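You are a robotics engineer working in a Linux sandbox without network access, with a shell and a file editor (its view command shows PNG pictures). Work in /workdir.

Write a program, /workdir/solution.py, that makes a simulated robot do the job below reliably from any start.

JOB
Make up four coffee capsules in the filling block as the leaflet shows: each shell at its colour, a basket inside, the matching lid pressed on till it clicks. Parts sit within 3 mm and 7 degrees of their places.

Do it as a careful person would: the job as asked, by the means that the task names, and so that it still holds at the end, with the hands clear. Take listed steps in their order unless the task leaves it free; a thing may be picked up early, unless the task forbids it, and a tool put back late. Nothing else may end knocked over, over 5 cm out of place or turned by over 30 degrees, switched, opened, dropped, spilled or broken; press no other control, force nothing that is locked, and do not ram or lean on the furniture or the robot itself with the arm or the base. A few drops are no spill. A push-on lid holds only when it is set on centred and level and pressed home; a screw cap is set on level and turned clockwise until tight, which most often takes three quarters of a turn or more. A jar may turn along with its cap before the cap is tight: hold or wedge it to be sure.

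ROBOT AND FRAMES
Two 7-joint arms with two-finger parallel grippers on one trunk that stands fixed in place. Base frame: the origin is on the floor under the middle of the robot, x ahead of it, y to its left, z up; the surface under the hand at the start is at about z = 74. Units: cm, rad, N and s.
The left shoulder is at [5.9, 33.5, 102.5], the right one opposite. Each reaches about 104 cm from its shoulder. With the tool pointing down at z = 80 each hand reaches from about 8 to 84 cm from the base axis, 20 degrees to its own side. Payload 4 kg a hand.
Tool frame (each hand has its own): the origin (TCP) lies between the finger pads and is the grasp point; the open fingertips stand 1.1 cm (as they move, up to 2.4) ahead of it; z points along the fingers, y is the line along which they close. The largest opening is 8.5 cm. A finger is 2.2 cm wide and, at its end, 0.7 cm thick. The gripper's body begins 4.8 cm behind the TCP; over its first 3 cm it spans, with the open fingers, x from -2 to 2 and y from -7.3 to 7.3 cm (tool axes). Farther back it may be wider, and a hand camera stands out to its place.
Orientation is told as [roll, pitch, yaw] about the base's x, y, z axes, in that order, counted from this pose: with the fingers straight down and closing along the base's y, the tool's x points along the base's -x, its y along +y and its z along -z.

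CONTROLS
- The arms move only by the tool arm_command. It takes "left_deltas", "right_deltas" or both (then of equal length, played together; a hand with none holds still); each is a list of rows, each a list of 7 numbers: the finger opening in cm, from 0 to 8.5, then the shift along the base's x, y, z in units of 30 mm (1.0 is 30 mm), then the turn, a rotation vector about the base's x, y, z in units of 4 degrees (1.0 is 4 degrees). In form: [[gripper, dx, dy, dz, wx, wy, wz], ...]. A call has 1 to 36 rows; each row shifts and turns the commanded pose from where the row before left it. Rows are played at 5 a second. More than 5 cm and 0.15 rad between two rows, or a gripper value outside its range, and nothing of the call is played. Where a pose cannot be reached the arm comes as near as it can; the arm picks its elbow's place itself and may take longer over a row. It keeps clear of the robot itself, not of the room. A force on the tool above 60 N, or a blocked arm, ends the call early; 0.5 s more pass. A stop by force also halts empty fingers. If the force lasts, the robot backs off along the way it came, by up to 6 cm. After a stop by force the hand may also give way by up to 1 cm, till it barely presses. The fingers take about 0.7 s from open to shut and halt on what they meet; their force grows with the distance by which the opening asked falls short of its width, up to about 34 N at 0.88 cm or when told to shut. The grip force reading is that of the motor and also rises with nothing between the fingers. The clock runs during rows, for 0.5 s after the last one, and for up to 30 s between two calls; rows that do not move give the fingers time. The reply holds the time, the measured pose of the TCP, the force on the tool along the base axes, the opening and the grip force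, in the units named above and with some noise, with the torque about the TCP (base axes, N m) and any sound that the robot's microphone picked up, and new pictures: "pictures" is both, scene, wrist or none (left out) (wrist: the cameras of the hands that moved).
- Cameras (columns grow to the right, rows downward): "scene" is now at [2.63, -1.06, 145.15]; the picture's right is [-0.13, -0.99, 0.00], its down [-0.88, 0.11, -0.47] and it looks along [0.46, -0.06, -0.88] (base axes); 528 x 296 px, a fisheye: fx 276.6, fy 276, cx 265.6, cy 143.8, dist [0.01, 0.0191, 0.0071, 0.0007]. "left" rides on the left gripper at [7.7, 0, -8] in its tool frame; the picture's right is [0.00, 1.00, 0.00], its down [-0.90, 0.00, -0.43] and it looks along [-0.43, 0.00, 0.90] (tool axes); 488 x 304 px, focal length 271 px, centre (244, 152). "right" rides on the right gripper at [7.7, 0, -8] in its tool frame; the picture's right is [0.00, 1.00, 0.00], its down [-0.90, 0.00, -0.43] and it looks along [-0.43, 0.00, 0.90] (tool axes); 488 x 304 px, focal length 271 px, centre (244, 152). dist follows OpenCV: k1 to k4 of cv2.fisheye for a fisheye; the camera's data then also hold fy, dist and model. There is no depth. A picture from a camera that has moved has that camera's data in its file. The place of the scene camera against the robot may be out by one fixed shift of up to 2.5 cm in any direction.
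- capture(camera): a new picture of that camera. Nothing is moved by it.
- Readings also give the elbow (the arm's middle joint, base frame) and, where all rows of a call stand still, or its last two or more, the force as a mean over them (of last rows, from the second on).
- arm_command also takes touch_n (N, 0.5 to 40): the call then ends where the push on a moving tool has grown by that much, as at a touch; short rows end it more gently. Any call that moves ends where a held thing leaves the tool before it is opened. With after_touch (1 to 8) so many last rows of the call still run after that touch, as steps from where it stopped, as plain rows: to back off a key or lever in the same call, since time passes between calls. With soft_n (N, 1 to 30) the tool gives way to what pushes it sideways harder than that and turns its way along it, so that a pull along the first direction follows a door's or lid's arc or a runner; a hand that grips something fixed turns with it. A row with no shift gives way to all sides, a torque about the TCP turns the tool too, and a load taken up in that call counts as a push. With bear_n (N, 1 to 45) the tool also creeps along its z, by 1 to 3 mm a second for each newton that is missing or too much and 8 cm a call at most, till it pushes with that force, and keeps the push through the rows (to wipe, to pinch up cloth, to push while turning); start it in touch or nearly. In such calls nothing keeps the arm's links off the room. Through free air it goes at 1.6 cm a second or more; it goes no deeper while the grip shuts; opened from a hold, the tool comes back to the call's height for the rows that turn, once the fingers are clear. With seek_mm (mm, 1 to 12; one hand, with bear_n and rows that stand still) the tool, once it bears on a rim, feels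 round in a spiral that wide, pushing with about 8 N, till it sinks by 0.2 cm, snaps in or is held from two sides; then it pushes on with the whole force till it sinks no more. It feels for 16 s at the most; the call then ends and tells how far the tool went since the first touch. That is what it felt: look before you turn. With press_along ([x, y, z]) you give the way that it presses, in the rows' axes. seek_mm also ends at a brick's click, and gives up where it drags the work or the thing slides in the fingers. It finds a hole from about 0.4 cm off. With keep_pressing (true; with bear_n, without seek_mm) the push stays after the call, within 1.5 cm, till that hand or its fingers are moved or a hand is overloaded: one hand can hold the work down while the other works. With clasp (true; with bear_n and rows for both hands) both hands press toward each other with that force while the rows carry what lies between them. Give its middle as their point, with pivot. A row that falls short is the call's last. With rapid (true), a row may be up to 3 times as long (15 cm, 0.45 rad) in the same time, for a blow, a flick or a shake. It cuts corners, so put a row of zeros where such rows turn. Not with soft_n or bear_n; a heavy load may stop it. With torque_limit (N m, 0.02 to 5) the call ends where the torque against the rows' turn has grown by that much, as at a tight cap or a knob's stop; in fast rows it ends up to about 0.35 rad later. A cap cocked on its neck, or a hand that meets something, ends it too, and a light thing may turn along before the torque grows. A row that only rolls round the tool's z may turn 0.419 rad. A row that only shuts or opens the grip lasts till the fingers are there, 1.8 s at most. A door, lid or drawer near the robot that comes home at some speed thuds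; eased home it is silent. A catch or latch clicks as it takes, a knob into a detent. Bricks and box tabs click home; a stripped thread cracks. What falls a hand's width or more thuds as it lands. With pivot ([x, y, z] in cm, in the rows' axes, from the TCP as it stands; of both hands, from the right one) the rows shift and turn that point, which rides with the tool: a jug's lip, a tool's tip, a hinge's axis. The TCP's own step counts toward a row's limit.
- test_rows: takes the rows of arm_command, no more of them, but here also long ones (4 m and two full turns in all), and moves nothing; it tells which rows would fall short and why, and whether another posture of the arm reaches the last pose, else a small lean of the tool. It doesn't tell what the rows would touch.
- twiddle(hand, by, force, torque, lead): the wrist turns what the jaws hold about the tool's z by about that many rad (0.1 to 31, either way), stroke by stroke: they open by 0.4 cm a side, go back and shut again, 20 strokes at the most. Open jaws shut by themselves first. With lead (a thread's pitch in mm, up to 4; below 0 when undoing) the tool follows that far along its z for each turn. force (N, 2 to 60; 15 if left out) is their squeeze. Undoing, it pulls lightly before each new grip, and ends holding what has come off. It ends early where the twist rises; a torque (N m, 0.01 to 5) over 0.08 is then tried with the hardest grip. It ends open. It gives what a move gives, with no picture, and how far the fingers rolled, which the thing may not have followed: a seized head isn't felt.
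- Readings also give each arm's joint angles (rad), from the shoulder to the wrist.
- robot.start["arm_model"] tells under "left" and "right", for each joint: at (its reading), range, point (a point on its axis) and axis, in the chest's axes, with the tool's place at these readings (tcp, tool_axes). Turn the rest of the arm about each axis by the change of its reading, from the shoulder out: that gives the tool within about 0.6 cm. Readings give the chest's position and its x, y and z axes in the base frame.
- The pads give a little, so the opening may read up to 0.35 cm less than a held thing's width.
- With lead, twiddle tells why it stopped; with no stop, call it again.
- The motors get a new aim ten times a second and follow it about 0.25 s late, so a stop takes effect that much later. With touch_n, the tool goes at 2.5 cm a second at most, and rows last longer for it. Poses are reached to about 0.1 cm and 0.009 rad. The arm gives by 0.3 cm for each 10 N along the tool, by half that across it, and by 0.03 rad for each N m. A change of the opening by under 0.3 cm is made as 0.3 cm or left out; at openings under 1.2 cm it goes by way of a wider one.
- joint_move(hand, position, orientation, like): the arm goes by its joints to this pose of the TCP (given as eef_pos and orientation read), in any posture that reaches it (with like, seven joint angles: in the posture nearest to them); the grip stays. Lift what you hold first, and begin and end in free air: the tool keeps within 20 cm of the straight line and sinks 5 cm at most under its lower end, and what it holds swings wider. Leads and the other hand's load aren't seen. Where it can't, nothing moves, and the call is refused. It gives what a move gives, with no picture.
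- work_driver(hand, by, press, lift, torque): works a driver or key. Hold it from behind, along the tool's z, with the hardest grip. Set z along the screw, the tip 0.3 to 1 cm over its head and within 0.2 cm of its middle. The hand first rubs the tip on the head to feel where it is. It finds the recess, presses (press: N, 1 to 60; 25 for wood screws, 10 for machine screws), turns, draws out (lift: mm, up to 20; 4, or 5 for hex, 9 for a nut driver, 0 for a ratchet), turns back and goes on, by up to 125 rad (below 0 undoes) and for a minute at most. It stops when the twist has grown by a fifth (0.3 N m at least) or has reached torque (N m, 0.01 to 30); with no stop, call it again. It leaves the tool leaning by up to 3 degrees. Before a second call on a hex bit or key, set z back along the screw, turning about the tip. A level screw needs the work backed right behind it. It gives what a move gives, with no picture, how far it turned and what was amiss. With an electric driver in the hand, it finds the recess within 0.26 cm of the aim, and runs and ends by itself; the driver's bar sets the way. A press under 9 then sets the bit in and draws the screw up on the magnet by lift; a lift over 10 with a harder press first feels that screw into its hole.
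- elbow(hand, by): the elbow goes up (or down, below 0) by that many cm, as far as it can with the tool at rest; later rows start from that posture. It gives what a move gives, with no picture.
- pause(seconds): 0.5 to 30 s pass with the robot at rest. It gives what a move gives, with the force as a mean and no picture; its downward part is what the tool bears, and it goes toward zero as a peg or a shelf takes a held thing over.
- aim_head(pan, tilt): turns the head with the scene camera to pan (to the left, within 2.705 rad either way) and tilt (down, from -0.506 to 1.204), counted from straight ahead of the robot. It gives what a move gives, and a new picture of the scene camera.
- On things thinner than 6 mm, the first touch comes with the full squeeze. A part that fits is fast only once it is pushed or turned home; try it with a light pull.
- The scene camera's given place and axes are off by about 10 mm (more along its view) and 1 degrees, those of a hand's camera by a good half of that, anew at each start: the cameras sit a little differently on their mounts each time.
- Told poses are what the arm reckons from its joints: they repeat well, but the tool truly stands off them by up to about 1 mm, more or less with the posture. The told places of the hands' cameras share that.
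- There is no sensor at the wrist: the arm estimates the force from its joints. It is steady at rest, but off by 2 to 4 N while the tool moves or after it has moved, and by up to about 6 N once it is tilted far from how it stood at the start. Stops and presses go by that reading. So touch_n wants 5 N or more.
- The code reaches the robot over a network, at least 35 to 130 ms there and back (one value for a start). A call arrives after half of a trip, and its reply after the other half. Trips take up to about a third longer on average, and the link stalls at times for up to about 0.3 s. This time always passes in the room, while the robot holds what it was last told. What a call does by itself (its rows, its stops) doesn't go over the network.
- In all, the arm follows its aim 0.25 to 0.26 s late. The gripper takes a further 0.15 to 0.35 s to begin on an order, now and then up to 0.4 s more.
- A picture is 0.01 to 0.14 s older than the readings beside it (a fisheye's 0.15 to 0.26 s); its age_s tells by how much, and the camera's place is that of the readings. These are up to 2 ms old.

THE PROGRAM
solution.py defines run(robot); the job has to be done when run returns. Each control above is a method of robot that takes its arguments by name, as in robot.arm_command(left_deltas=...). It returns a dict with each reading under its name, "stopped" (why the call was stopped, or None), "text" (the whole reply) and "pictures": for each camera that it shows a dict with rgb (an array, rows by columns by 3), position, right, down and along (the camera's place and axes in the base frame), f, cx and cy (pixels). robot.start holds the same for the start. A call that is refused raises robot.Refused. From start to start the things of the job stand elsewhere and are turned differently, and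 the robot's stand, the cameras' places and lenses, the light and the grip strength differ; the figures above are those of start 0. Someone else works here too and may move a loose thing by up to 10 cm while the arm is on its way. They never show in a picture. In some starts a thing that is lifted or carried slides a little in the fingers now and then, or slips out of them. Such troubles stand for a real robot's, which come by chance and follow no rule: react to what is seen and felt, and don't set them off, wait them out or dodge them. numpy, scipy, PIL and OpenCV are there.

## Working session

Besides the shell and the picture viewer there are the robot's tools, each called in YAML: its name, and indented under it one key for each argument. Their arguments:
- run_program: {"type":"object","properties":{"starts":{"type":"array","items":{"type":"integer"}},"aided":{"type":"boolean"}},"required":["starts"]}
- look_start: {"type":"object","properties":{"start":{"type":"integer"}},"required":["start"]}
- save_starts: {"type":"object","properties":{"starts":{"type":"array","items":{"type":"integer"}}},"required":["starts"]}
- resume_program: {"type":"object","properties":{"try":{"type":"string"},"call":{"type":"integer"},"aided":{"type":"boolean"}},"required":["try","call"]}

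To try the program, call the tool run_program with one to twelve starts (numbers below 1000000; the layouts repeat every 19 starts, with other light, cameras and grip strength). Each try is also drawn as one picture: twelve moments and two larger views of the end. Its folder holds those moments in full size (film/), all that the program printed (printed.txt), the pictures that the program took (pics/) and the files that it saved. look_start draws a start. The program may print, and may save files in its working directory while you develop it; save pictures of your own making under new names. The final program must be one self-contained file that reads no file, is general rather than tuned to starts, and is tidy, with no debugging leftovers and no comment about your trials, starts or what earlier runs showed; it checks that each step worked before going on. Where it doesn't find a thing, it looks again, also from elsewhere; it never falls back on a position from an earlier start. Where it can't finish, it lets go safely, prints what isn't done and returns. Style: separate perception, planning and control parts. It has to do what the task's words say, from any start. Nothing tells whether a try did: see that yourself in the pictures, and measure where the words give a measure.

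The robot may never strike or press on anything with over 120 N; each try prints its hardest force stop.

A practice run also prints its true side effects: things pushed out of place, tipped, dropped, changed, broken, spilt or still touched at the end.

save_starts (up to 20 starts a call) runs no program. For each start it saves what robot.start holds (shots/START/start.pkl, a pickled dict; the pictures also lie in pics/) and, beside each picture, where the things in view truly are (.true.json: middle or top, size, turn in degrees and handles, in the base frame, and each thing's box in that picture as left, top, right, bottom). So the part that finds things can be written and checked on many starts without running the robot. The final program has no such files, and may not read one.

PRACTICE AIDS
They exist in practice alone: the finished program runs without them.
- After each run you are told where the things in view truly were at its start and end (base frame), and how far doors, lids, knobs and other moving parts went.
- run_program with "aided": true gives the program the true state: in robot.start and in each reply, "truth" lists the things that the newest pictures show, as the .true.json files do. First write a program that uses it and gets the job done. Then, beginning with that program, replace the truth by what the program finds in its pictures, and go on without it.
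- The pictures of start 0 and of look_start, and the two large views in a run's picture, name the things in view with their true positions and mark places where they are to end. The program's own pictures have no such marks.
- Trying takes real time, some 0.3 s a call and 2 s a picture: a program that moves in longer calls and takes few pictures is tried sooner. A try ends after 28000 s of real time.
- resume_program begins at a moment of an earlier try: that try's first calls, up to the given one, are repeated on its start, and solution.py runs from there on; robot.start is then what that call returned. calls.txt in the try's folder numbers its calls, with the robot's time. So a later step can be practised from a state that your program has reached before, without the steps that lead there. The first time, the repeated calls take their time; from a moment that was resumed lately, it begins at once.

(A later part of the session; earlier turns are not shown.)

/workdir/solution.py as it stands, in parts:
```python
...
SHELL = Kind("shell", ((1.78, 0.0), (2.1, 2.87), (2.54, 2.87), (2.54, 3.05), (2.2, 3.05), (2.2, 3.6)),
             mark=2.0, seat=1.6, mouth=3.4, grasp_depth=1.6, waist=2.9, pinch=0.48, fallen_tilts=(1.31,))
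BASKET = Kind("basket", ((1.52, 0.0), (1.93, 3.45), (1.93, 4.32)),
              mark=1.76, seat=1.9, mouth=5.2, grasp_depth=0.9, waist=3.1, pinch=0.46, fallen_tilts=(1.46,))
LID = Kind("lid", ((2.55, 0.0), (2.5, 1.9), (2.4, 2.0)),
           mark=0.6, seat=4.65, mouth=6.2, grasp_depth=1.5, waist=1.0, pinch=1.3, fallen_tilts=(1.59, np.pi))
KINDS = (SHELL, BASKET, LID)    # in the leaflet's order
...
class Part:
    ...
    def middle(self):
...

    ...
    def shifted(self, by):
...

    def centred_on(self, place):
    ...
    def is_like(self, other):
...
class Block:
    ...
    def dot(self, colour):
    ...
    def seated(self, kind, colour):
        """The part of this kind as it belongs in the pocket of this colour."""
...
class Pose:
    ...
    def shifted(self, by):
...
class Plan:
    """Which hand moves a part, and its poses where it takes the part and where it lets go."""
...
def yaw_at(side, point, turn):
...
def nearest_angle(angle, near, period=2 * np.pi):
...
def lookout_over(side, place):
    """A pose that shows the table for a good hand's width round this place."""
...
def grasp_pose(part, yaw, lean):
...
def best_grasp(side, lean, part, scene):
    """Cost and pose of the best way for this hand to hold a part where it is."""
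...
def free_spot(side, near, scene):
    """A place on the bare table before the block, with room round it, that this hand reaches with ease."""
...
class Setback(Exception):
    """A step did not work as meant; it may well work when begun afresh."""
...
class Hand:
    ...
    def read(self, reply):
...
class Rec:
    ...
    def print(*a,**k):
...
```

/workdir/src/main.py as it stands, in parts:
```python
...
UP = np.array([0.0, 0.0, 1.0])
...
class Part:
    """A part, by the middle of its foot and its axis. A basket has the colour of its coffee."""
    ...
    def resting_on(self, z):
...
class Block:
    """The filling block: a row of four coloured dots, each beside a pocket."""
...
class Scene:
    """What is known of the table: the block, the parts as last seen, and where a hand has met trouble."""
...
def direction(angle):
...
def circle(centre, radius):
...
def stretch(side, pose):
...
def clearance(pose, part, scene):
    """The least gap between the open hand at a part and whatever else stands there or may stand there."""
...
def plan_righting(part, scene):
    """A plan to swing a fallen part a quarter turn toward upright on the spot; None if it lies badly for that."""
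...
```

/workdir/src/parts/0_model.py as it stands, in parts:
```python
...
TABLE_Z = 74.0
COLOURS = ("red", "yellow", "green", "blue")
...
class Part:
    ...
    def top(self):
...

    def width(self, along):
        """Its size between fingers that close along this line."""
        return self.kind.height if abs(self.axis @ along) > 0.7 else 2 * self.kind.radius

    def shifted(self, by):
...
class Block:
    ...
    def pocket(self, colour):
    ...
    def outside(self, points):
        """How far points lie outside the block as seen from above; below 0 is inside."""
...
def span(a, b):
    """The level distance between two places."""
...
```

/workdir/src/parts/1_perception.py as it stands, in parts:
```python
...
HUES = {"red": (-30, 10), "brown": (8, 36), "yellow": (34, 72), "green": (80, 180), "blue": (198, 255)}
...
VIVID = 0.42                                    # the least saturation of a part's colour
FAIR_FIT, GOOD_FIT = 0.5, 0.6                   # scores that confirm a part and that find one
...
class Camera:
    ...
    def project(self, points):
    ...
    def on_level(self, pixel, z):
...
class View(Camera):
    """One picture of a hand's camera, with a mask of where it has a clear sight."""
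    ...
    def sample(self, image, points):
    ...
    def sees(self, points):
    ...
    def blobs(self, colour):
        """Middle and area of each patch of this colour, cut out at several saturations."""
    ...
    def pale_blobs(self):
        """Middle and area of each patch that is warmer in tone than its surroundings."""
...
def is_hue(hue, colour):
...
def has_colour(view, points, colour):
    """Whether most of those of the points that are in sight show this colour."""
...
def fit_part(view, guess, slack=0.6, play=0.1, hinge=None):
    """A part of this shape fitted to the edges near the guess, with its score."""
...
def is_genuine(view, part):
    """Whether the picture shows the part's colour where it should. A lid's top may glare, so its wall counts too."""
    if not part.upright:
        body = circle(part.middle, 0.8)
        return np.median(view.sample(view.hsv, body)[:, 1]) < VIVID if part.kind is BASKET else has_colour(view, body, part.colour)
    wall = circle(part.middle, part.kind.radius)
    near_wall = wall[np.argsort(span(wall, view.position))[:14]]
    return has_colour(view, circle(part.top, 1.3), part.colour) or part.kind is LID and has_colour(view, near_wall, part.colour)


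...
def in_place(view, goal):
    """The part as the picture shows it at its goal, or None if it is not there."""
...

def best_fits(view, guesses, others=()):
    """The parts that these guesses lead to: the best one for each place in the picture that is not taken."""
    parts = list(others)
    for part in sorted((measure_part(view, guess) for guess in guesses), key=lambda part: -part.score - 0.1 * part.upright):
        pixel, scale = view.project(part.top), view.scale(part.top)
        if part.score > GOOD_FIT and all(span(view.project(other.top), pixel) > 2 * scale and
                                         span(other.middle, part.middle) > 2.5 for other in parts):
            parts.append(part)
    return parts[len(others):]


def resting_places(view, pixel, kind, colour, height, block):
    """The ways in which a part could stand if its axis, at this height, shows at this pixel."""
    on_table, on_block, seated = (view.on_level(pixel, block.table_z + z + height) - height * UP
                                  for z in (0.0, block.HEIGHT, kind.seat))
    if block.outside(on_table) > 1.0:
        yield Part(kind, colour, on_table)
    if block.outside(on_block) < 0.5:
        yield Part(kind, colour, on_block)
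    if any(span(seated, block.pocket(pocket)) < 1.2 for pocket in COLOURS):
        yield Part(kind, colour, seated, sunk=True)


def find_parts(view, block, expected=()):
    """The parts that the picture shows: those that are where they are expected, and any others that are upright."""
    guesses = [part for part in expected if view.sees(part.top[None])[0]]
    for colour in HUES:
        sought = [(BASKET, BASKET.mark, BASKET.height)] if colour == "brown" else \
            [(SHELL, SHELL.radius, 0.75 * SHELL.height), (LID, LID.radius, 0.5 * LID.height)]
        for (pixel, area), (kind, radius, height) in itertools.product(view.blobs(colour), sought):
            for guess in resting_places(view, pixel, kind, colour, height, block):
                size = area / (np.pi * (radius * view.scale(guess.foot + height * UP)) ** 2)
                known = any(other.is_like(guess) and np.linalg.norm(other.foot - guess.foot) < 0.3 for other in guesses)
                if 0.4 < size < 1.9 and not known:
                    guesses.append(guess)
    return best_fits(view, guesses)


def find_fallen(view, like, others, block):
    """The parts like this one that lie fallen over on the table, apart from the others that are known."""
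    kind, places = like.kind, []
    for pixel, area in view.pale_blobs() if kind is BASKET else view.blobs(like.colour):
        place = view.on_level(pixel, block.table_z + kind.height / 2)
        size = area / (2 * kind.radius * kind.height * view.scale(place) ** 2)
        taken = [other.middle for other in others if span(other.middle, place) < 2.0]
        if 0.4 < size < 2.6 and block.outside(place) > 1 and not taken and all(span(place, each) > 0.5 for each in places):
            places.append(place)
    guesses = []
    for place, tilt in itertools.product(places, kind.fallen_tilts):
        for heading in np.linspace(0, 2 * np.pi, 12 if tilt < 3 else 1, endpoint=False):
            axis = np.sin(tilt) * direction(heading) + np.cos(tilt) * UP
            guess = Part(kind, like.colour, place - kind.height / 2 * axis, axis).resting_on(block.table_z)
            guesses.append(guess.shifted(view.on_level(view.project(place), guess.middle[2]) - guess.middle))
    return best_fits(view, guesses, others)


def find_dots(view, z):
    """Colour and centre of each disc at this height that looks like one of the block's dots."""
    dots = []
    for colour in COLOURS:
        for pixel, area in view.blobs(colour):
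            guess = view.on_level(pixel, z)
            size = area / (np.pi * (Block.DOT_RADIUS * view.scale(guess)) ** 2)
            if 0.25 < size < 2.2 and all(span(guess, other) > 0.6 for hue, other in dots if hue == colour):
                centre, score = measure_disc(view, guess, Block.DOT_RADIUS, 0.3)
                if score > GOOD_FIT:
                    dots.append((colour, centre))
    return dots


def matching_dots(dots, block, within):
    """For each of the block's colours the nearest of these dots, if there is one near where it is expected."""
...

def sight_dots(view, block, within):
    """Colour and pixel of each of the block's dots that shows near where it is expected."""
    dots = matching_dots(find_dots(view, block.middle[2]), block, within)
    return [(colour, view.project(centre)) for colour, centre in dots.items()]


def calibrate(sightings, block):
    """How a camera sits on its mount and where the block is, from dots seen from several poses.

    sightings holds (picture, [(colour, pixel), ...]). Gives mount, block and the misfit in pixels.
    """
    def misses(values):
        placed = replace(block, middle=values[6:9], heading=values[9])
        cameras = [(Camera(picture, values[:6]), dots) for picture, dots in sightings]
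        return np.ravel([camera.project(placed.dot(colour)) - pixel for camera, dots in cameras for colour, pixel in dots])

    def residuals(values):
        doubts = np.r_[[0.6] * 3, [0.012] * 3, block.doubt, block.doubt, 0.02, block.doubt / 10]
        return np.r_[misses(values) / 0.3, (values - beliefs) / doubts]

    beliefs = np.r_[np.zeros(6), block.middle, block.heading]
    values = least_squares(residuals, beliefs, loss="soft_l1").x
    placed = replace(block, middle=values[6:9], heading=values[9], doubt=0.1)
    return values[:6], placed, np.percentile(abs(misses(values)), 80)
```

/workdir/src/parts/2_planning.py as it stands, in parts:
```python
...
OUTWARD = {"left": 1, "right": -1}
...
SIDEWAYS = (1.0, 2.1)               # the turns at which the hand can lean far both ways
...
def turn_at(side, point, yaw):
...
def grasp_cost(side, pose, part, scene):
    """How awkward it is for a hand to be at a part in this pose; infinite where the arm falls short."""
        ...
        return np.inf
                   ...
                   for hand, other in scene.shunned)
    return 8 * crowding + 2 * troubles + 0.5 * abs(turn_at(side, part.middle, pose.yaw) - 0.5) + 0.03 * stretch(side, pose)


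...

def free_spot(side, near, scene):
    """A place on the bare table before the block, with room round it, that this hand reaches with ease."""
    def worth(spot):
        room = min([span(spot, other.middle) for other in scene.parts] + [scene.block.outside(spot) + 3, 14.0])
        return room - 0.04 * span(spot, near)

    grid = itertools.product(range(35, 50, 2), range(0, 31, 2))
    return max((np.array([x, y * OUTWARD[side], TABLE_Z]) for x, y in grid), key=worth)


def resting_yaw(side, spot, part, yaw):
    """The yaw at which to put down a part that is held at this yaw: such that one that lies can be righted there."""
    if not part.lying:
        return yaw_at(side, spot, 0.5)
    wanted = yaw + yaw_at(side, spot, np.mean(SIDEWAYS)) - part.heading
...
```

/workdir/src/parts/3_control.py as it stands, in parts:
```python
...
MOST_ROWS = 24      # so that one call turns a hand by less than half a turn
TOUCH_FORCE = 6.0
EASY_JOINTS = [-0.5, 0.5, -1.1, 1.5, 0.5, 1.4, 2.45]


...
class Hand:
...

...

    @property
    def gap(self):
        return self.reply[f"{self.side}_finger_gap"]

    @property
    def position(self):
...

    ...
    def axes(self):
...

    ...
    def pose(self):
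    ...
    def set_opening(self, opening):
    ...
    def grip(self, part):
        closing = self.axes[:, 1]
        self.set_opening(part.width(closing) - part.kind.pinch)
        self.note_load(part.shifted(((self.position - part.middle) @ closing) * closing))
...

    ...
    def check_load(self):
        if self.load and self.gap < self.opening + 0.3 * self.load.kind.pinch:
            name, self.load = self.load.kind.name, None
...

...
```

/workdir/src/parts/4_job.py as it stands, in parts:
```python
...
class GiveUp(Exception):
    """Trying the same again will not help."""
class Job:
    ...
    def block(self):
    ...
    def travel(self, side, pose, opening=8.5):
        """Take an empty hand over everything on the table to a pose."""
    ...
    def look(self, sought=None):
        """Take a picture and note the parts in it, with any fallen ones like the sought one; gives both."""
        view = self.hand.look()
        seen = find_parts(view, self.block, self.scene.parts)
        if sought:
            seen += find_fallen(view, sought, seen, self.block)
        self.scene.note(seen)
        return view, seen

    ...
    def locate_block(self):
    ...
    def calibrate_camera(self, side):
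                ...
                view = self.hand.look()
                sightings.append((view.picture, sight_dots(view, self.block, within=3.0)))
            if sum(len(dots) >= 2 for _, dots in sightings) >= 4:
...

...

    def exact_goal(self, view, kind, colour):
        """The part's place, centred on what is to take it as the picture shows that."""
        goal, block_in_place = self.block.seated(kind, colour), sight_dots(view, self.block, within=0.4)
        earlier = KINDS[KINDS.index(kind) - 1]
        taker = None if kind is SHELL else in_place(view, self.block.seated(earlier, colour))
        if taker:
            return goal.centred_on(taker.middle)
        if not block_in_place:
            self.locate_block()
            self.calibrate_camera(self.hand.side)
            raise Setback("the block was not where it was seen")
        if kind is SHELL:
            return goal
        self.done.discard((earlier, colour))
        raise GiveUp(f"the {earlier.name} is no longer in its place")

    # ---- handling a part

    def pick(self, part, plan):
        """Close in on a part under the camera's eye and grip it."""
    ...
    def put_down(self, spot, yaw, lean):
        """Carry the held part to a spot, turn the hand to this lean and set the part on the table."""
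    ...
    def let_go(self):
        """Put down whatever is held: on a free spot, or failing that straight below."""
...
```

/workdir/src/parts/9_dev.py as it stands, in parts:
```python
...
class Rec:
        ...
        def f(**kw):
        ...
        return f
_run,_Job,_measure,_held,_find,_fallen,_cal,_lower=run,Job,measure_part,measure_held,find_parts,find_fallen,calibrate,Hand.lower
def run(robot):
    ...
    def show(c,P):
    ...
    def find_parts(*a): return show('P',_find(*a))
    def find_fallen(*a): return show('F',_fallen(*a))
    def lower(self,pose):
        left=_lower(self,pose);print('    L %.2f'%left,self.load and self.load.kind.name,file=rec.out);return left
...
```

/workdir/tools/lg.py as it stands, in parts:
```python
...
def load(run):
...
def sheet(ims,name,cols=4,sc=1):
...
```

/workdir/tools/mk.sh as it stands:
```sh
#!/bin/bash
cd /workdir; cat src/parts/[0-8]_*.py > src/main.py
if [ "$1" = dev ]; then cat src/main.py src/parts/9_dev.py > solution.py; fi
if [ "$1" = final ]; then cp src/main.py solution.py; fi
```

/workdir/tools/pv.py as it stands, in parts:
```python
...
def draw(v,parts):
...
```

```bash
cd /workdir && python - <<'E'
p='src/parts/4_job.py';s=open(p).read()
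old=s[s.index('    def exact_goal('):s.index('    # ---- handling a part')]
new='''    def exact_goal(self, view, kind, colour):
        """The part's place, centred on what is to take it as the picture shows that."""
        goal, earlier = self.block.seated(kind, colour), KINDS[KINDS.index(kind) - 1]
        taker = None if kind is SHELL else in_place(view, self.block.seated(earlier, colour))
        if taker:
            return goal.centred_on(taker.middle)
        offset = block_offset(view, self.block)
        if offset is None:
            self.locate_block()
            self.calibrate_camera(self.hand.side)
            raise Setback("the block was not where it was seen")
        if kind is SHELL:
            return goal.shifted(offset)
        self.done.discard((earlier, colour))
        raise GiveUp(f"the {earlier.name} is no longer in its place")

'''
s=s.replace(old,new);open(p,'w').write(s)
p='src/parts/1_perception.py';s=open(p).read()
old=s[s.index('def sight_dots('):s.index('def calibrate(')]
new='''def sight_dots(view, block):
    """Colour and pixel of each of the block's dots that the picture shows."""
    dots = matching_dots(find_dots(view, block.middle[2]), block, within=3.0)
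    return [(colour, view.project(centre)) for colour, centre in dots.items()]


def block_offset(view, block):
    """The little by which the picture shows the block off its place; None if it does not show it there."""
    dots = matching_dots(find_dots(view, block.middle[2]), block, within=0.5)
    return np.median([centre - block.dot(colour) for colour, centre in dots.items()], axis=0) if dots else None


'''
s=s.replace(old,new);open(p,'w').write(s)
p='src/parts/4_job.py';s=open(p).read()
s=s.replace("sight_dots(view, self.block, within=3.0)","sight_dots(view, self.block)");open(p,'w').write(s)
E
cat > tools/hook1.py <<'E'
def HOOK(job):
    prep=job.prepare
    def lay(part,side,rng,flip=False):
        spot=free_spot(side,part.middle,job.scene)
        job.pick(part,Plan(side,best_grasp(side,.55,part,job.scene)[1],None))
        job.put_down(spot,yaw_at(side,spot,1.5),.55-part.kind.fallen_tilts[0]+.03)
        job.travel(side,lookout_over(side,spot));q=[p for p in job.look(part)[1] if p.is_like(part) and not p.upright];print('laid',part.kind.name,len(q))
        if not q: return
        q=q[0]
        if flip:
            y=job.hand.yaw;y=nearest_angle(q.heading,yaw_at(side,spot,1.5),np.pi);top_forward=np.cos(y-q.heading)>0
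            a,b=(.6,-.97) if top_forward else (-.97,.6)
            job.pick(q,Plan(side,grasp_pose(q,y,a),None));job.put_down(spot,job.hand.yaw,b)
        else:
            job.pick(q,Plan(side,best_grasp(side,0,q,job.scene)[1],None));job.put_down(part.middle,yaw_at(side,part.middle,rng.uniform(.4,3.4)),0.)
        job.scene.parts.pop();job.strayed=None
    def prepare():
        prep();rng=np.random.RandomState(int(job.block.middle[0]*1000))
        for kind,side in((SHELL,'left'),(BASKET,'left'),(LID,'right')):
            P=[p for p in job.scene.parts if p.kind is kind and np.isfinite(best_grasp(side,.55,p,job.scene)[0])]
            p=min(P,key=lambda p:best_grasp(side,.55,p,job.scene)[0])
            try: lay(p,side,rng,kind is LID)
            except Setback as e: print('lay failed',e);job.let_go()
    job.prepare=prepare
E
tools/mk.sh dev; cat tools/hook1.py >> solution.py; python -c "import solution"
```

```text
(no output)
```

run_program:
  starts: [22,0]
  aided: true

```text
start 22: the program ran to its end; ended at 1196 s after 664 calls; force stops 0; side effects: none; picture: runs/018_start22/film.png
truly, at the start (base frame, cm): filling block middle [56.8, 8.6, 75.7], turned -92.0 degrees; red capsule shell middle [59.5, 32.6, 75.8], turned 69.0 degrees; filled coffee basket middle [70.5, 26.2, 76.2], turned 39.0 degrees; yellow capsule shell middle [41.8, 19.6, 75.8], turned 152.0 degrees; filled coffee basket middle [67.8, 15.7, 76.2], turned 148.0 degrees; green capsule shell middle [71.1, 36.5, 75.8], turned -76.0 degrees; filled coffee basket middle [67.1, 8.6, 76.2], turned -68.0 degrees; blue capsule shell middle [59.7, 41.9, 75.8], turned -126.0 degrees; filled coffee basket middle [68.2, -2.1, 76.2], turned -111.0 degrees; red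 capsule lid middle [58.7, -22.1, 75.0], turned -90.0 degrees; yellow capsule lid middle [54.2, -32.4, 75.0], turned -114.0 degrees; green capsule lid middle [48.8, -14.6, 75.0], turned 54.0 degrees; blue capsule lid middle [69.1, -12.8, 75.0], turned -98.0 degrees
truly, at the end (base frame, cm): filling block middle [58.0, 1.0, 75.7], turned -91.0 degrees; filled coffee basket middle [49.4, 30.2, 75.8], turned 171.0 degrees; blue capsule shell middle [58.1, -10.3, 77.4], turned -130.0 degrees; red capsule lid middle [58.3, 12.3, 79.6], turned -67.0 degrees; yellow capsule lid middle [58.3, 4.8, 79.6], turned -79.0 degrees; green capsule lid middle [58.3, -2.7, 79.8], turned -14.0 degrees; blue capsule lid middle [69.1, -12.8, 75.0], turned -98.0 degrees
laid shell 1
laid basket 1
laid lid 1
shell of the yellow capsule: it had fallen over
basket of the blue capsule: the basket is not between the fingers
basket of the blue capsule: it had fallen over
basket of the blue capsule: it has moved
basket of the blue capsule: it has moved
basket of the blue capsule: it has moved
basket of the blue capsule: it has moved
basket of the blue capsule: it has moved
basket of the blue capsule: it has moved
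basket of the blue capsule: it has moved
basket of the blue capsule: it has moved
lid of the green capsule: it is no longer where it was seen
lid of the green capsule: it is no longer where it was seen
lid of the green capsule: it had fallen over
lid of the green capsule: it had fallen over
basket of the blue capsule: it has moved
basket of the blue capsule: it has moved
basket of the blue capsule: it has moved
basket of the blue capsule: it has moved
basket of the blue capsule: it has moved
basket of the blue capsule: it has moved
basket of the blue capsule: it has moved
basket of the blue capsule: it has moved
basket of the blue capsule: it has moved
basket of the blue capsule: it has moved
not done: basket of the blue capsule, lid of the blue capsule
calls 665 sim 1195.8 cpu 87

start 0: the program ran to its end; ended at 1352 s after 758 calls; force stops 0; side effects: none; picture: runs/018_start0/film.png
truly, at the start (base frame, cm): filling block middle [53.6, 1.9, 75.7], turned -91.0 degrees; red capsule shell middle [67.4, 27.6, 75.8], turned -67.0 degrees; filled coffee basket middle [70.4, 11.2, 76.2], turned -30.0 degrees; yellow capsule shell middle [56.2, 26.1, 75.8], turned -11.0 degrees; filled coffee basket middle [63.5, 1.9, 76.2], turned 45.0 degrees; green capsule shell middle [56.1, 37.7, 75.8], turned -93.0 degrees; filled coffee basket middle [72.8, -2.4, 76.2], turned -63.0 degrees; blue capsule shell middle [37.5, 24.2, 75.8], turned 18.0 degrees; filled coffee basket middle [70.2, -14.5, 76.2], turned -112.0 degrees; red capsule lid middle [53.6, -27.8, 75.0], turned 85.0 degrees; yellow capsule lid middle [64.7, -33.1, 75.0], turned 121.0 degrees; green capsule lid middle [37.8, -19.7, 75.0], turned -91.0 degrees; blue capsule lid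 middle [67.3, -22.3, 75.0], turned -48.0 degrees
truly, at the end (base frame, cm): filling block middle [53.6, 1.9, 75.7], turned -92.0 degrees; filled coffee basket middle [49.1, 30.0, 75.8], turned -176.0 degrees; blue capsule shell middle [53.5, -9.4, 77.4], turned -61.0 degrees; red capsule lid middle [54.2, 13.1, 79.6], turned 103.0 degrees; yellow capsule lid middle [54.0, 5.6, 79.6], turned 153.0 degrees; green capsule lid middle [53.7, -1.8, 79.6], turned -82.0 degrees; blue capsule lid middle [67.3, -22.3, 75.0], turned -48.0 degrees
laid shell 1
laid basket 1
laid lid 1
shell of the blue capsule: the shell is not between the fingers
basket of the blue capsule: it is no longer where it was seen
basket of the blue capsule: it had fallen over
basket of the blue capsule: it had fallen over
basket of the blue capsule: it had fallen over
basket of the blue capsule: it had fallen over
basket of the blue capsule: it is no longer where it was seen
basket of the blue capsule: it had fallen over
basket of the blue capsule: it had fallen over
basket of the blue capsule: it had fallen over
basket of the blue capsule: it had fallen over
lid of the red capsule: it had fallen over
lid of the red capsule: it had fallen over
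basket of the blue capsule: it had fallen over
basket of the blue capsule: it had fallen over
basket of the blue capsule: it is no longer where it was seen
basket of the blue capsule: it had fallen over
basket of the blue capsule: it had fallen over
basket of the blue capsule: it had fallen over
basket of the blue capsule: it had fallen over
basket of the blue capsule: it had fallen over
basket of the blue capsule: it had fallen over
basket of the blue capsule: it had fallen over
not done: basket of the blue capsule, lid of the blue capsule
calls 759 sim 1352.0 cpu 63
```

```bash
cd /workdir && cat > /tmp/a.py <<'E'
import pickle,glob,numpy as np
L=pickle.load(open('/workdir/runs/018_start22/log.pkl','rb'));last=None
for i,(t,n,k,r) in enumerate(L):
    for x in r.get('truth',[]):
        if 'block' in x['name'] and x['centre']!=last: last=x['centre'];print(i,r['time'],t,last)
E
python /tmp/a.py; grep "^    C" runs/018_start22/trace.txt|cut -c1-130; sh() { sed -E 's/ F \[[^]]*\]//; s/^([0-9]+) [0-9.]+ [a-z]+ [a-z]+ /\1 /' | cut -c1-150; }; grep -m1 -A26 "basket of the blue capsule: it had fallen" runs/018_start22/trace.txt | sh
```

```text
0 0.0  [56.8, 8.6, 75.7]
8 14.3 calibrate_camera/travel/go [56.9, 8.2, 75.7]
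9 15.2 prepare/calibrate_camera/look [58.0, 1.0, 75.7]
    C [4, 3, 3, 3, 3, 4, 2] [0.32 0.43 0.59] [ 0.23 -0.5  -0.53] [58.01  1.07 77.39] -90.9 0.21
    C [4, 3, 3, 4, 3, 4, 3] [ 0.45 -0.03  0.95] [-0.68  0.38  0.08] [58.01  0.96 77.4 ] -90.8 0.18
    !! basket of the blue capsule: it had fallen over
364 travel/rise/go l [49.44, 30.01, 86.08] [-0.002, -0.299, 3.032] gap 5.31 0.1  
365 choose_part/travel/go l [45.35, 30.54, 99.95] [-0.002, 0.002, 0.225] gap 8.51 0.1  
366 choose_part/look/look l [45.36, 30.53, 99.95] [-0.002, 0.002, 0.225] gap 8.51 0.1  
    P ['br.b [58.5 12.3 78. ] 0.80', 'br.b [49.5 30.2 75.8] 0.68 t84 h-91']
   
367 pick/travel/go l [49.46, 28.59, 86.0] [0.0, -0.564, 1.557] gap 5.31 0.1  
368 pick/look/look l [49.46, 28.59, 86.03] [-0.002, -0.562, 1.553] gap 5.31 0.1  
    P ['br.b [49.5 30.2 75.8] 0.78 t84 h-95']
369 stand_up/pick/go l [49.29, 28.52, 85.99] [0.007, -0.56, 1.48] gap 5.31 0.1  
370 stand_up/pick/go l [49.4, 28.46, 80.79] [-0.003, -0.565, 1.485] gap 5.31 0.0  
371 pick/still_there/look l [49.39, 28.48, 80.83] [-0.004, -0.564, 1.485] gap 5.31 0.0  
    M still_there basket score 0.00 moved [-0.02 -0.07  0.01] tilt 84.0
    !! basket of the blue capsule: it has moved
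372 travel/rise/go l [49.39, 28.48, 85.98] [0.004, -0.559, 1.48] gap 5.31 0.0  
373 choose_part/travel/go l [45.53, 30.51, 100.01] [-0.005, -0.005, 0.229] gap 8.51 0.1  
374 choose_part/look/look l [45.51, 30.57, 100.03] [-0.003, -0.003, 0.232] gap 8.51 0.1  
    P ['br.b [58.4 12.3 78.1] 0.92']
    0.64 t84 h-91']
375 pick/travel/go l [49.46, 28.52, 85.92] [0.002, -0.564, 1.546] gap 5.31 0.1  
376 pick/look/look l [49.46, 28.5, 85.94] [0.002, -0.562, 1.544] gap 5.31 0.0  
    P ['br.b [49.5 30.2 75.8] 0.83 t84 h-95']
377 stand_up/pick/go l [49.41, 28.44, 86.03] [0.0, -0.555, 1.484] gap 5.31 0.1  
378 stand_up/pick/go l [49.31, 28.56, 80.75] [0.002, -0.559, 1.484] gap 5.31 0.1  
379 pick/still_there/look l [49.3, 28.56, 80.8] [0.002, -0.555, 1.485] gap 5.31 0.0  
    M still_there basket score 0.00 moved [ 0.   -0.01  0.03] tilt 83.7
    !! basket of the blue capsule: it has moved
```

```bash
cd /workdir && sh() { sed -E 's/ F \[[^]]*\]//; s/^([0-9]+) [0-9.]+ [a-z]+ [a-z]+ /\1 /' | cut -c1-150; }; grep -m1 -A30 "basket of the blue capsule: it had fallen" runs/018_start0/trace.txt | sh
```

```text
    !! basket of the blue capsule: it had fallen over
340 travel/rise/go l [48.89, 30.0, 85.82] [-0.005, 0.003, 3.007] gap 5.28 0.1  
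341 choose_part/travel/go l [44.79, 30.3, 99.96] [-0.002, -0.003, 0.218] gap 8.47 0.1  
342 choose_part/look/look l [44.79, 30.26, 99.96] [-0.002, -0.002, 0.22] gap 8.47 0.0  
    P ['br.b [49.3 30.  75.8] 0.91 t84 h-97', 'br.b [54.1 13.3 78.1] 0.80']
    0.74 t84 h178']
343 pick/travel/go l [49.14, 29.08, 86.04] [0.003, 0.004, 1.454] gap 5.28 0.0  
344 pick/look/look l [49.12, 29.09, 86.03] [0.0, 0.004, 1.453] gap 5.28 0.0  
    P ['br.b [49.3 30.1 75.8] 0.65 t84 h-98']
345 stand_up/pick/go l [49.13, 29.12, 86.03] [0.002, -0.004, 1.428] gap 5.28 0.0  
346 stand_up/pick/go l [49.21, 29.05, 80.89] [0.002, -0.002, 1.428] gap 5.28 0.1  
347 pick/still_there/look l [49.19, 29.1, 80.93] [0.002, -0.004, 1.428] gap 5.28 0.0  
    M still_there basket score 0.65 moved [-0.02  0.    0.02] tilt 83.9 err [-0.06  0.07 -0.  ] 84
348 pick/lower/lower l [49.09, 29.15, 77.27] [0.002, 0.007, 1.438] gap 5.28 0.1  
    L -0.03 None
349 pick/still_there/look l [49.11, 29.15, 77.32] [0.002, 0.007, 1.438] gap 5.28 0.0  
    M still_there basket score 0.88 moved [0.02 0.02 0.  ] tilt 83.9 err [-0.04  0.09 -0.  ] 84
350 pick/grip/set_opening l [49.1, 29.15, 77.31] [0.002, 0.007, 1.438] gap 3.81 19.2  
351 put_down/carry/go l [49.02, 29.11, 84.85] [-0.002, 0.006, 1.436] gap 3.81 18.9  
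352 put_down/carry/go l [48.9, 29.13, 84.79] [-0.002, 0.005, 1.479] gap 3.81 18.6  
353 set_aside/put_down/go l [48.91, 29.12, 84.8] [-0.002, 0.005, 1.476] gap 3.81 18.7  
354 put_down/lower/lower l [48.93, 29.08, 80.83] [-0.002, 0.005, 1.476] gap 3.81 18.7  
355 put_down/lower/lower l [48.92, 29.08, 77.31] [-0.002, 0.005, 1.476] gap 3.81 18.7 stopped in row 13 (left hand): the force on the tool changed by 
    L 0.21 basket
356 put_down/release/set_opening l [48.92, 29.08, 77.31] [-0.002, 0.005, 1.476] gap 4.88 0.1  
    !! basket of the blue capsule: it had fallen over
357 travel/rise/go l [48.89, 29.12, 86.0] [0.005, 0.005, 1.477] gap 4.88 0.1  
358 choose_part/travel/go l [44.95, 29.5, 100.02] [-0.005, -0.002, 0.192] gap 8.47 0.0  
359 choose_part/look/look l [44.94, 29.5, 99.98] [-0.004, 0.0, 0.194] gap 8.47 0.0  
    P ['br.b [49.2 29.9 75.8] 0.94 t84 h-94', 'br.b [54.1 13.3 78.1] 0.80']
   
```

```bash
cd /workdir && cat > /tmp/a.py <<'E'
import sys;sys.path[:0]=['tools','src']
from pv import *
ims=[]
for run,I in(('018_start22',(366,371)),('018_start0',(342,347))):
  L=load(run)
  for i in I:
    r=L[i][3];side='left';v=View(r,side,r['dev']['mounts'][side]);b=Block(*r['dev']['block'])
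    P=find_parts(v,b);F=find_fallen(v,Part(BASKET,'brown',np.zeros(3)),P,b)
    g=Part(BASKET,'brown',np.zeros(3),np.sin(1.46)*direction(np.radians(-96))+np.cos(1.46)*UP).resting_on(74).centred_on(np.array([49.4,30.1,0]))
    q=fit_part(v,g,hinge=UP);print(run,i,round(q.score,2),np.median(v.sample(v.hsv,circle(q.middle,.8)),0),[(f.middle.round(1),round(f.score,2)) for f in F]);ims.append(draw(v,F+[q]))
sc=Scene(b)
for lean in(.56,-.9):print(lean,clearance(grasp_pose(q,1.45,lean),q,sc),stretch('left',grasp_pose(q,1.45,lean)))
print(plan_righting(q,sc))
sheet(ims,'a',2,.55)
E
python /tmp/a.py; grep "^    F" runs/018_start0/trace.txt | grep -o "br.b[^']*" | head -12
```

```text
018_start22 366 0.65 [46.49  0.07  0.8 ] [(array([49.5, 30.2, 75.8]), np.float64(0.71))]
018_start22 371 0.97 [28.76  0.91  0.14] []
018_start0 342 0.89 [37.84  0.14  0.86] [(array([49.3, 30. , 75.8]), np.float64(0.91)), (array([49.5, 65.5, 75.8]), np.float64(0.74))]
018_start0 347 0.64 [38.19  0.11  0.53] [(array([49.2, 30.1, 75.8]), np.float64(0.67))]
0.56 -0.5404385728404151 46.40764455379865
-0.9 10.236665465841256 51.16127275613367
None
br.b [70.9 11.2 75.8] 0.66 t84 h-120
br.b [70.8 11.2 75.8] 0.83 t84 h88
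br.b [49.5 65.5 75.8] 0.74 t84 h178
br.b [49.1 30.  75.8] 0.95 t84 h-93
br.b [49.7 65.5 75.8] 0.79 t84 h177
br.b [54.2 65.5 75.8] 0.63 t84 h176
br.b [50.3 65.6 75.8] 0.68 t84 h174
br.b [49.1 30.  75.8] 0.94 t84 h-94
br.b [49.7 65.5 75.8] 0.86 t84 h176
```

View /workdir/view/a.png

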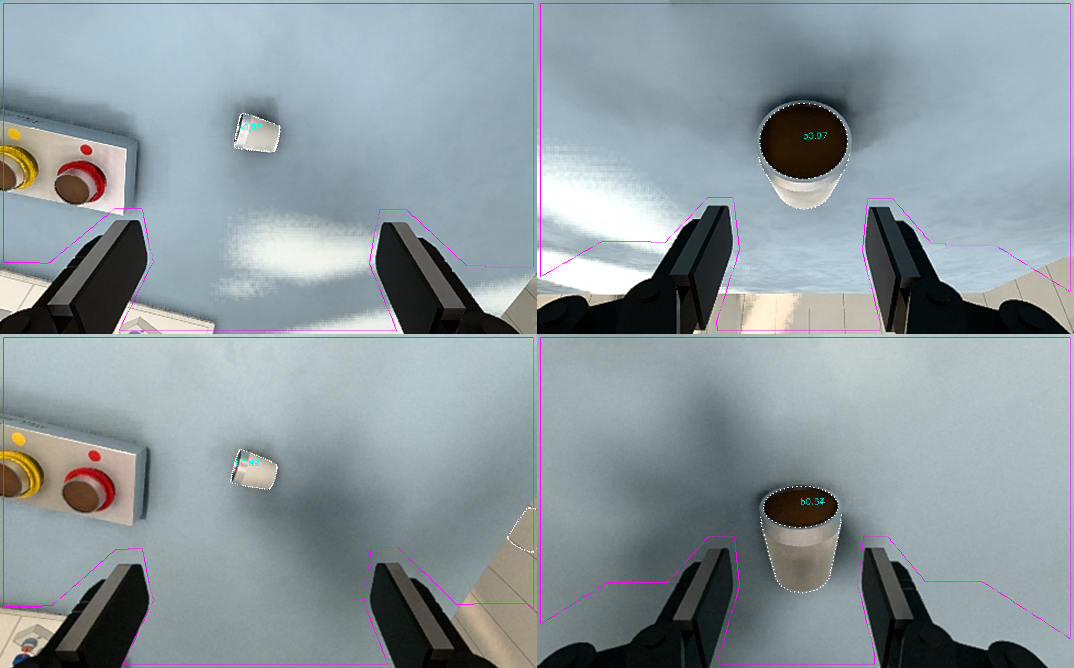

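```bash
cd /workdir && sh() { sed -E 's/ F \[[^]]*\]//; s/^([0-9]+) [0-9.]+ [a-z]+ [a-z]+ /\1 /' | cut -c1-170; }; grep -B9 -m1 "shell is not between" runs/018_start0/trace.txt | sh; echo; awk '/green lid/{f=1} f' runs/018_start22/trace.txt | grep -E "^    [PF!]" | head -12 | cut -c1-200; python - <<'E'
import pickle
L=pickle.load(open('/workdir/runs/018_start22/log.pkl','rb'));last=None
for i,(t,n,k,r) in enumerate(L):
    for x in r.get('truth',[]):
        if 'green capsule lid' in x['name'] and 'look' in t and (x['centre'],x['tilt'])!=last: last=x['centre'],x['tilt'];print(i,last,end='; ')
E
```

```text
219 stand_up/pick/go l [37.85, 24.18, 85.98] [-0.002, 0.005, 0.541] gap 4.99 0.2  
220 stand_up/pick/go l [37.86, 24.18, 82.2] [0.002, -0.003, 0.541] gap 4.99 0.0  
221 pick/still_there/look l [37.83, 24.18, 82.24] [0.0, -0.005, 0.541] gap 4.99 0.1  
    M still_there shell score 0.67 moved [-0.08 -0.04 -0.03] tilt 75.1 err [ 0.07  0.13 -0.07] 77
222 pick/lower/lower l [37.84, 24.21, 77.91] [0.0, -0.005, 0.539] gap 4.99 0.1  
    L 0.07 None
223 pick/still_there/look l [37.84, 24.22, 77.92] [0.0, -0.005, 0.541] gap 4.99 0.1  
    M still_there shell score 0.73 moved [0.07 0.01 0.  ] tilt 75.1 err [ 0.14  0.14 -0.07] 77
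224 pick/grip/set_opening l [37.85, 24.22, 77.91] [0.005, 0.002, 0.541] gap 3.17 1.7  
    !! shell of the blue capsule: the shell is not between the fingers

    P ['re.l [58.4 12.2 79.6] 1.00', 'ye.l [58.4  4.7 79.7] 0.98', 'bl.l [ 69.1 -12.9  74.9] 0.94', 'bl.s [ 58.1 -10.3  77.4] 0.93', 'br.b [58.3 -2.7 78. ] 0.84', 'gr.s [ 34.8 -11.7  75.8] 0.77', 'br.
    F []
    P ['re.l [58.4 12.3 79.6] 1.00', 'ye.l [58.4  4.7 79.7] 0.98', 'bl.l [ 69.1 -12.9  74.9] 0.95', 'bl.s [ 58.1 -10.3  77.4] 0.88']
    F []
    P ['ye.l [58.4  4.7 79.7] 1.00', 'bl.s [ 58.2 -10.3  77.4] 0.99', 'br.b [58.3 -2.7 78. ] 0.95', 'bl.l [ 69.2 -12.9  74.9] 0.92']
    F []
    P ['bl.l [ 69.2 -12.8  74.9] 0.91']
    F []
    P []
    F ['gr.l [ 35.1 -13.1  76.5] 0.69 t91 h13']
    P []
    !! lid of the green capsule: it is no longer where it was seen
5 ([48.8, -14.6, 75.0], 0); 147 ([35.0, -11.9, 76.6], 90); 538 ([34.9, -12.0, 76.6], 90); 555 ([35.0, -12.0, 75.0], 0); 569 ([58.2, -2.8, 82.5], 0); 571 ([58.2, -2.7, 81.8], 1); 575 ([58.1, -2.8, 79.8], 0); 583 ([58.3, -2.7, 79.8], 0); 
```

```bash
cd /workdir && python - <<'E'
p='src/parts/1_perception.py';s=open(p).read()
s=s.replace('''        body = circle(part.middle, 0.8)
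        return np.median(view.sample(view.hsv, body)[:, 1]) < VIVID if part.kind is BASKET else has_colour(view, body, part.colour)
''','''        body = circle(part.middle, 0.8)
        if part.kind is BASKET:
            hue, saturation, _ = view.sample(view.hsv, body).T
            return np.mean(is_hue(hue, part.colour) | (saturation < VIVID)) > 0.6
        return has_colour(view, body, part.colour)
''')
old=s[s.index('def best_fits('):s.index('def find_dots(')]
new='''def resting_places(view, pixel, kind, colour, height, block):
    """The ways in which a part could stand if its axis, at this height, shows at this pixel."""
    on_table, on_block, seated = (view.on_level(pixel, TABLE_Z + z + height) - height * UP
                                  for z in (0.0, block.HEIGHT, kind.seat))
    if block.outside(on_table) > 1.0:
        yield Part(kind, colour, on_table)
    if block.outside(on_block) < 0.5:
        yield Part(kind, colour, on_block)
    if any(span(seated, block.pocket(pocket)) < 1.2 for pocket in COLOURS):
        yield Part(kind, colour, seated, sunk=True)


def guess_upright(view, block):
    """Upright parts that could account for the picture's patches of colour."""
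    guesses = []
    for colour in HUES:
        sought = [(BASKET, BASKET.mark, BASKET.height)] if colour == "brown" else \\
            [(SHELL, SHELL.radius, 0.75 * SHELL.height), (LID, LID.radius, 0.5 * LID.height)]
        for (pixel, area), (kind, radius, height) in itertools.product(view.blobs(colour), sought):
            for guess in resting_places(view, pixel, kind, colour, height, block):
                size = area / (np.pi * (radius * view.scale(guess.foot + height * UP)) ** 2)
                known = any(other.is_like(guess) and np.linalg.norm(other.foot - guess.foot) < 0.3 for other in guesses)
                if 0.4 < size < 1.9 and not known:
                    guesses.append(guess)
    return guesses


def guess_fallen(view, like, block):
    """Parts like this one, fallen over on the table, that could account for patches of the picture."""
    kind, places = like.kind, []
    for pixel, area in view.pale_blobs() + view.blobs(like.colour) if kind is BASKET else view.blobs(like.colour):
        place = view.on_level(pixel, TABLE_Z + kind.height / 2)
        size = area / (2 * kind.radius * kind.height * view.scale(place) ** 2)
        in_sight = view.sees(circle(place, 2.5)).mean() > 0.8
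        if 0.4 < size < 2.6 and in_sight and block.outside(place) > 1 and all(span(place, each) > 0.5 for each in places):
            places.append(place)
    guesses = []
    for place, tilt in itertools.product(places, kind.fallen_tilts):
        for heading in np.linspace(0, 2 * np.pi, 12 if tilt < 3 else 1, endpoint=False):
            guess = Part(kind, like.colour, place, np.sin(tilt) * direction(heading) + np.cos(tilt) * UP).resting_on(TABLE_Z)
            guesses.append(guess.centred_on(view.on_level(view.project(place), guess.middle[2])))
    return guesses


def find_parts(view, scene, fallen=None):
    """The parts that the picture shows: those that were known, upright ones, and fallen ones like the given part."""
    guesses = [part for part in scene.parts if view.sees(part.top[None])[0]] + guess_upright(view, scene.block)
    guesses += guess_fallen(view, fallen, scene.block) if fallen else []
    parts = []
    for part in sorted((measure_part(view, guess) for guess in guesses), key=lambda part: -part.score - 0.1 * part.upright):
        pixel, scale = view.project(part.middle), view.scale(part.middle)
        taken = any(span(view.project(other.middle), pixel) < 2 * scale or span(other.middle, part.middle) < 2.5
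                    for other in parts)
        if part.score > GOOD_FIT and not taken:
            parts.append(part)
    return parts


'''
s=s.replace(old,new).replace("view.pale_blobs() + view.blobs(like.colour) if kind is BASKET","view.pale_blobs() if kind is BASKET");open(p,'w').write(s)

p='src/parts/0_model.py';s=open(p).read()
s=s.replace('''    @property
    def table_z(self):
        return self.middle[2] - self.HEIGHT

''','')
s=s.replace('''    def width(self, along):
        """Its size between fingers that close along this line."""
        return self.kind.height if abs(self.axis @ along) > 0.7 else 2 * self.kind.radius
''','''    def endwise(self, closing):
        """Whether fingers that close along this line take it by its ends."""
        return abs(self.axis @ closing) > 0.7

    def width(self, closing):
        return self.kind.height + 0.5 if self.endwise(closing) else 2 * self.kind.radius
''')
open(p,'w').write(s)

p='src/parts/2_planning.py';s=open(p).read()
s=s.replace("block.table_z","TABLE_Z")
s=s.replace('''    return 8 * crowding + 2 * troubles + 0.5 * abs(turn_at(side, part.middle, pose.yaw) - 0.5) + 0.03 * stretch(side, pose)
''','''    strain = 0.5 * abs(turn_at(side, part.middle, pose.yaw) - 0.5) + 0.03 * stretch(side, pose)
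    return 8 * crowding + 4 * part.endwise(pose.axes[:, 1]) + 2 * troubles + strain
''')
old=s[s.index("def free_spot("):s.index("def resting_yaw(")]
new='''def free_spot(side, near, scene):
    """A place on the bare table before the block, with room for this hand to lean both ways there."""
    def room(point):
        return min([span(point, other.middle) - other.kind.radius for other in scene.parts] + [scene.block.outside(point)])

    def worth(spot):
        reach = 11 * direction(yaw_at(side, spot, np.mean(SIDEWAYS)))
        return min(room(spot) - 3, room(spot + reach), room(spot - reach), 7.0) - 0.04 * span(spot, near)

    grid = itertools.product(range(33, 50, 2), range(0, 33, 2))
    return max((np.array([x, y * OUTWARD[side], TABLE_Z]) for x, y in grid), key=worth)


'''
s=s.replace(old,new);open(p,'w').write(s)

p='src/parts/3_control.py';s=open(p).read()
s=s.replace("self.set_opening(part.width(closing) - part.kind.pinch)","self.set_opening(part.width(closing) - (ENDWISE_PINCH if part.endwise(closing) else part.kind.pinch))")
s=s.replace("TOUCH_FORCE = 6.0\n","TOUCH_FORCE = 6.0\nENDWISE_PINCH = 1.5\n").replace("self.opening + 0.3 * self.load.kind.pinch","self.opening + 0.15")
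open(p,'w').write(s)
p='src/parts/4_job.py';s=open(p).read()
s=s.replace('''        seen = find_parts(view, self.block, self.scene.parts)
        if sought:
            seen += find_fallen(view, sought, seen, self.block)
''','''        seen = find_parts(view, self.scene, sought)
''')
open(p,'w').write(s)
p='src/parts/9_dev.py';s=open(p).read()
s=s.replace("_find,_fallen,_cal","_find,_cal").replace("find_parts,find_fallen,calibrate","find_parts,calibrate").replace("    def find_fallen(*a): return show('F',_fallen(*a))\n","")
open(p,'w').write(s)
p='tools/hook1.py';s=open(p).read()
s=s.replace("        job.scene.parts.pop();job.strayed=None","        job.travel(side,lookout_over(side,job.scene.parts[-1].middle));job.scene.parts.pop();job.strayed=None;job.hand.look()\n        print('truth',[(t['centre'],t['tilt']) for t in job.hand.reply['truth'] if t['name'].endswith(part.kind.name) and t['tilt']>20])")
open(p,'w').write(s)
E
grep -n "table_z" src/parts/*; tools/mk.sh dev; cat tools/hook1.py >> solution.py; python -c "import solution"
```

```text
(no output)
```

run_program:
  starts: [22,0]
  aided: true

```text
start 22: the program ran to its end; ended at 658 s after 414 calls; force stops 0; side effects: none; picture: runs/019_start22/film.png
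truly, at the start (base frame, cm): filling block middle [56.8, 8.6, 75.7], turned -92.0 degrees; red capsule shell middle [59.5, 32.6, 75.8], turned 69.0 degrees; filled coffee basket middle [70.5, 26.2, 76.2], turned 39.0 degrees; yellow capsule shell middle [41.8, 19.6, 75.8], turned 152.0 degrees; filled coffee basket middle [67.8, 15.7, 76.2], turned 148.0 degrees; green capsule shell middle [71.1, 36.5, 75.8], turned -76.0 degrees; filled coffee basket middle [67.1, 8.6, 76.2], turned -68.0 degrees; blue capsule shell middle [59.7, 41.9, 75.8], turned -126.0 degrees; filled coffee basket middle [68.2, -2.1, 76.2], turned -111.0 degrees; red capsule lid middle [58.7, -22.1, 75.0], turned -90.0 degrees; yellow capsule lid middle [54.2, -32.4, 75.0], turned -114.0 degrees; green capsule lid middle [48.8, -14.6, 75.0], turned 54.0 degrees; blue capsule lid middle [69.1, -12.8, 75.0], turned -98.0 degrees
truly, at the end (base frame, cm): filling block middle [56.8, 8.6, 75.7], turned -92.0 degrees; red capsule shell middle [57.5, 19.8, 77.4], turned 72.0 degrees; filled coffee basket middle [43.5, 33.4, 75.8], turned 27.0 degrees; yellow capsule shell middle [33.0, 30.1, 76.2], turned -179.0 degrees; filled coffee basket middle [57.6, 19.8, 78.0], turned 148.0 degrees; green capsule shell middle [57.0, 4.9, 77.4], turned -72.0 degrees; filled coffee basket middle [57.0, 4.9, 78.0], turned -76.0 degrees; blue capsule shell middle [56.8, -2.6, 77.4], turned -131.0 degrees; filled coffee basket middle [56.9, -2.6, 78.0], turned -107.0 degrees; red capsule lid middle [57.5, 19.8, 79.6], turned -79.0 degrees; yellow capsule lid middle [54.2, -32.4, 75.0], turned -114.0 degrees; green capsule lid middle [57.0, 4.9, 79.6], turned 9.0 degrees; blue capsule lid middle [56.9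, -2.6, 79.8], turned -85.0 degrees
laid shell 1
lay failed it has moved
lay failed the left hand did not get to [43. 35. 85.]
laid lid 1
truth []
shell of the yellow capsule: the left hand did not get to [34. 32. 86.]
shell of the yellow capsule: the left hand did not get to [34. 32. 86.]
shell of the yellow capsule: the left hand did not get to [34. 32. 86.]
shell of the yellow capsule: the left hand did not get to [34. 32. 86.]
shell of the yellow capsule: the left hand did not get to [34. 32. 86.]
shell of the yellow capsule: the left hand did not get to [34. 32. 86.]
shell of the yellow capsule: the left hand did not get to [34. 32. 86.]
shell of the yellow capsule: the left hand did not get to [34. 32. 86.]
shell of the yellow capsule: the left hand did not get to [34. 32. 86.]
shell of the yellow capsule: the left hand did not get to [34. 32. 86.]
shell of the yellow capsule: the left hand did not get to [34. 32. 86.]
shell of the yellow capsule: the left hand did not get to [34. 32. 86.]
shell of the yellow capsule: the left hand did not get to [34. 32. 86.]
shell of the yellow capsule: the left hand did not get to [34. 32. 86.]
shell of the yellow capsule: the left hand did not get to [34. 32. 86.]
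shell of the yellow capsule: the left hand did not get to [34. 32. 86.]
shell of the yellow capsule: the left hand did not get to [34. 32. 86.]
shell of the yellow capsule: the left hand did not get to [34. 32. 86.]
shell of the yellow capsule: the left hand did not get to [34. 32. 86.]
shell of the yellow capsule: the left hand did not get to [34. 32. 86.]
not done: shell of the yellow capsule, basket of the yellow capsule, lid of the yellow capsule
calls 415 sim 658.3 cpu 35

start 0: the program ran to its end; ended at 1050 s after 579 calls; force stops 0; side effects: none; picture: runs/019_start0/film.png
truly, at the start (base frame, cm): filling block middle [53.6, 1.9, 75.7], turned -91.0 degrees; red capsule shell middle [67.4, 27.6, 75.8], turned -67.0 degrees; filled coffee basket middle [70.4, 11.2, 76.2], turned -30.0 degrees; yellow capsule shell middle [56.2, 26.1, 75.8], turned -11.0 degrees; filled coffee basket middle [63.5, 1.9, 76.2], turned 45.0 degrees; green capsule shell middle [56.1, 37.7, 75.8], turned -93.0 degrees; filled coffee basket middle [72.8, -2.4, 76.2], turned -63.0 degrees; blue capsule shell middle [37.5, 24.2, 75.8], turned 18.0 degrees; filled coffee basket middle [70.2, -14.5, 76.2], turned -112.0 degrees; red capsule lid middle [53.6, -27.8, 75.0], turned 85.0 degrees; yellow capsule lid middle [64.7, -33.1, 75.0], turned 121.0 degrees; green capsule lid middle [37.8, -19.7, 75.0], turned -91.0 degrees; blue capsule lid middle [67.3, -22.3, 75.0], turned -48.0 degrees
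truly, at the end (base frame, cm): filling block middle [53.6, 1.9, 75.7], turned -91.0 degrees; red capsule shell middle [54.1, 13.1, 77.4], turned -62.0 degrees; yellow capsule shell middle [53.9, 5.6, 77.4], turned 1.0 degrees; green capsule shell middle [53.8, -1.9, 77.4], turned -95.0 degrees; filled coffee basket middle [53.8, 5.6, 78.0], turned -64.0 degrees; filled coffee basket middle [53.9, -1.9, 78.0], turned -95.0 degrees; red capsule lid middle [54.1, 13.1, 79.6], turned 111.0 degrees; yellow capsule lid middle [53.9, 5.6, 79.6], turned 153.0 degrees; green capsule lid middle [53.8, -1.9, 79.6], turned -81.0 degrees; blue capsule lid middle [53.6, -9.3, 79.6], turned -32.0 degrees
laid shell 1
truth [([38.0, 24.3, 76.2], 76)]
laid basket 1
truth [([70.5, 11.1, 75.8], 84)]
laid lid 1
truth [([33.1, -2.1, 75.0], 180)]
shell of the blue capsule: it had fallen over
shell of the blue capsule: it had fallen over
basket of the blue capsule: it had fallen over
basket of the blue capsule: it has moved
basket of the blue capsule: it is no longer where it was seen
basket of the blue capsule: it had fallen over
lid of the red capsule: it had fallen over
lid of the red capsule: it had fallen over
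all four capsules are made up
calls 580 sim 1050.2 cpu 59
```

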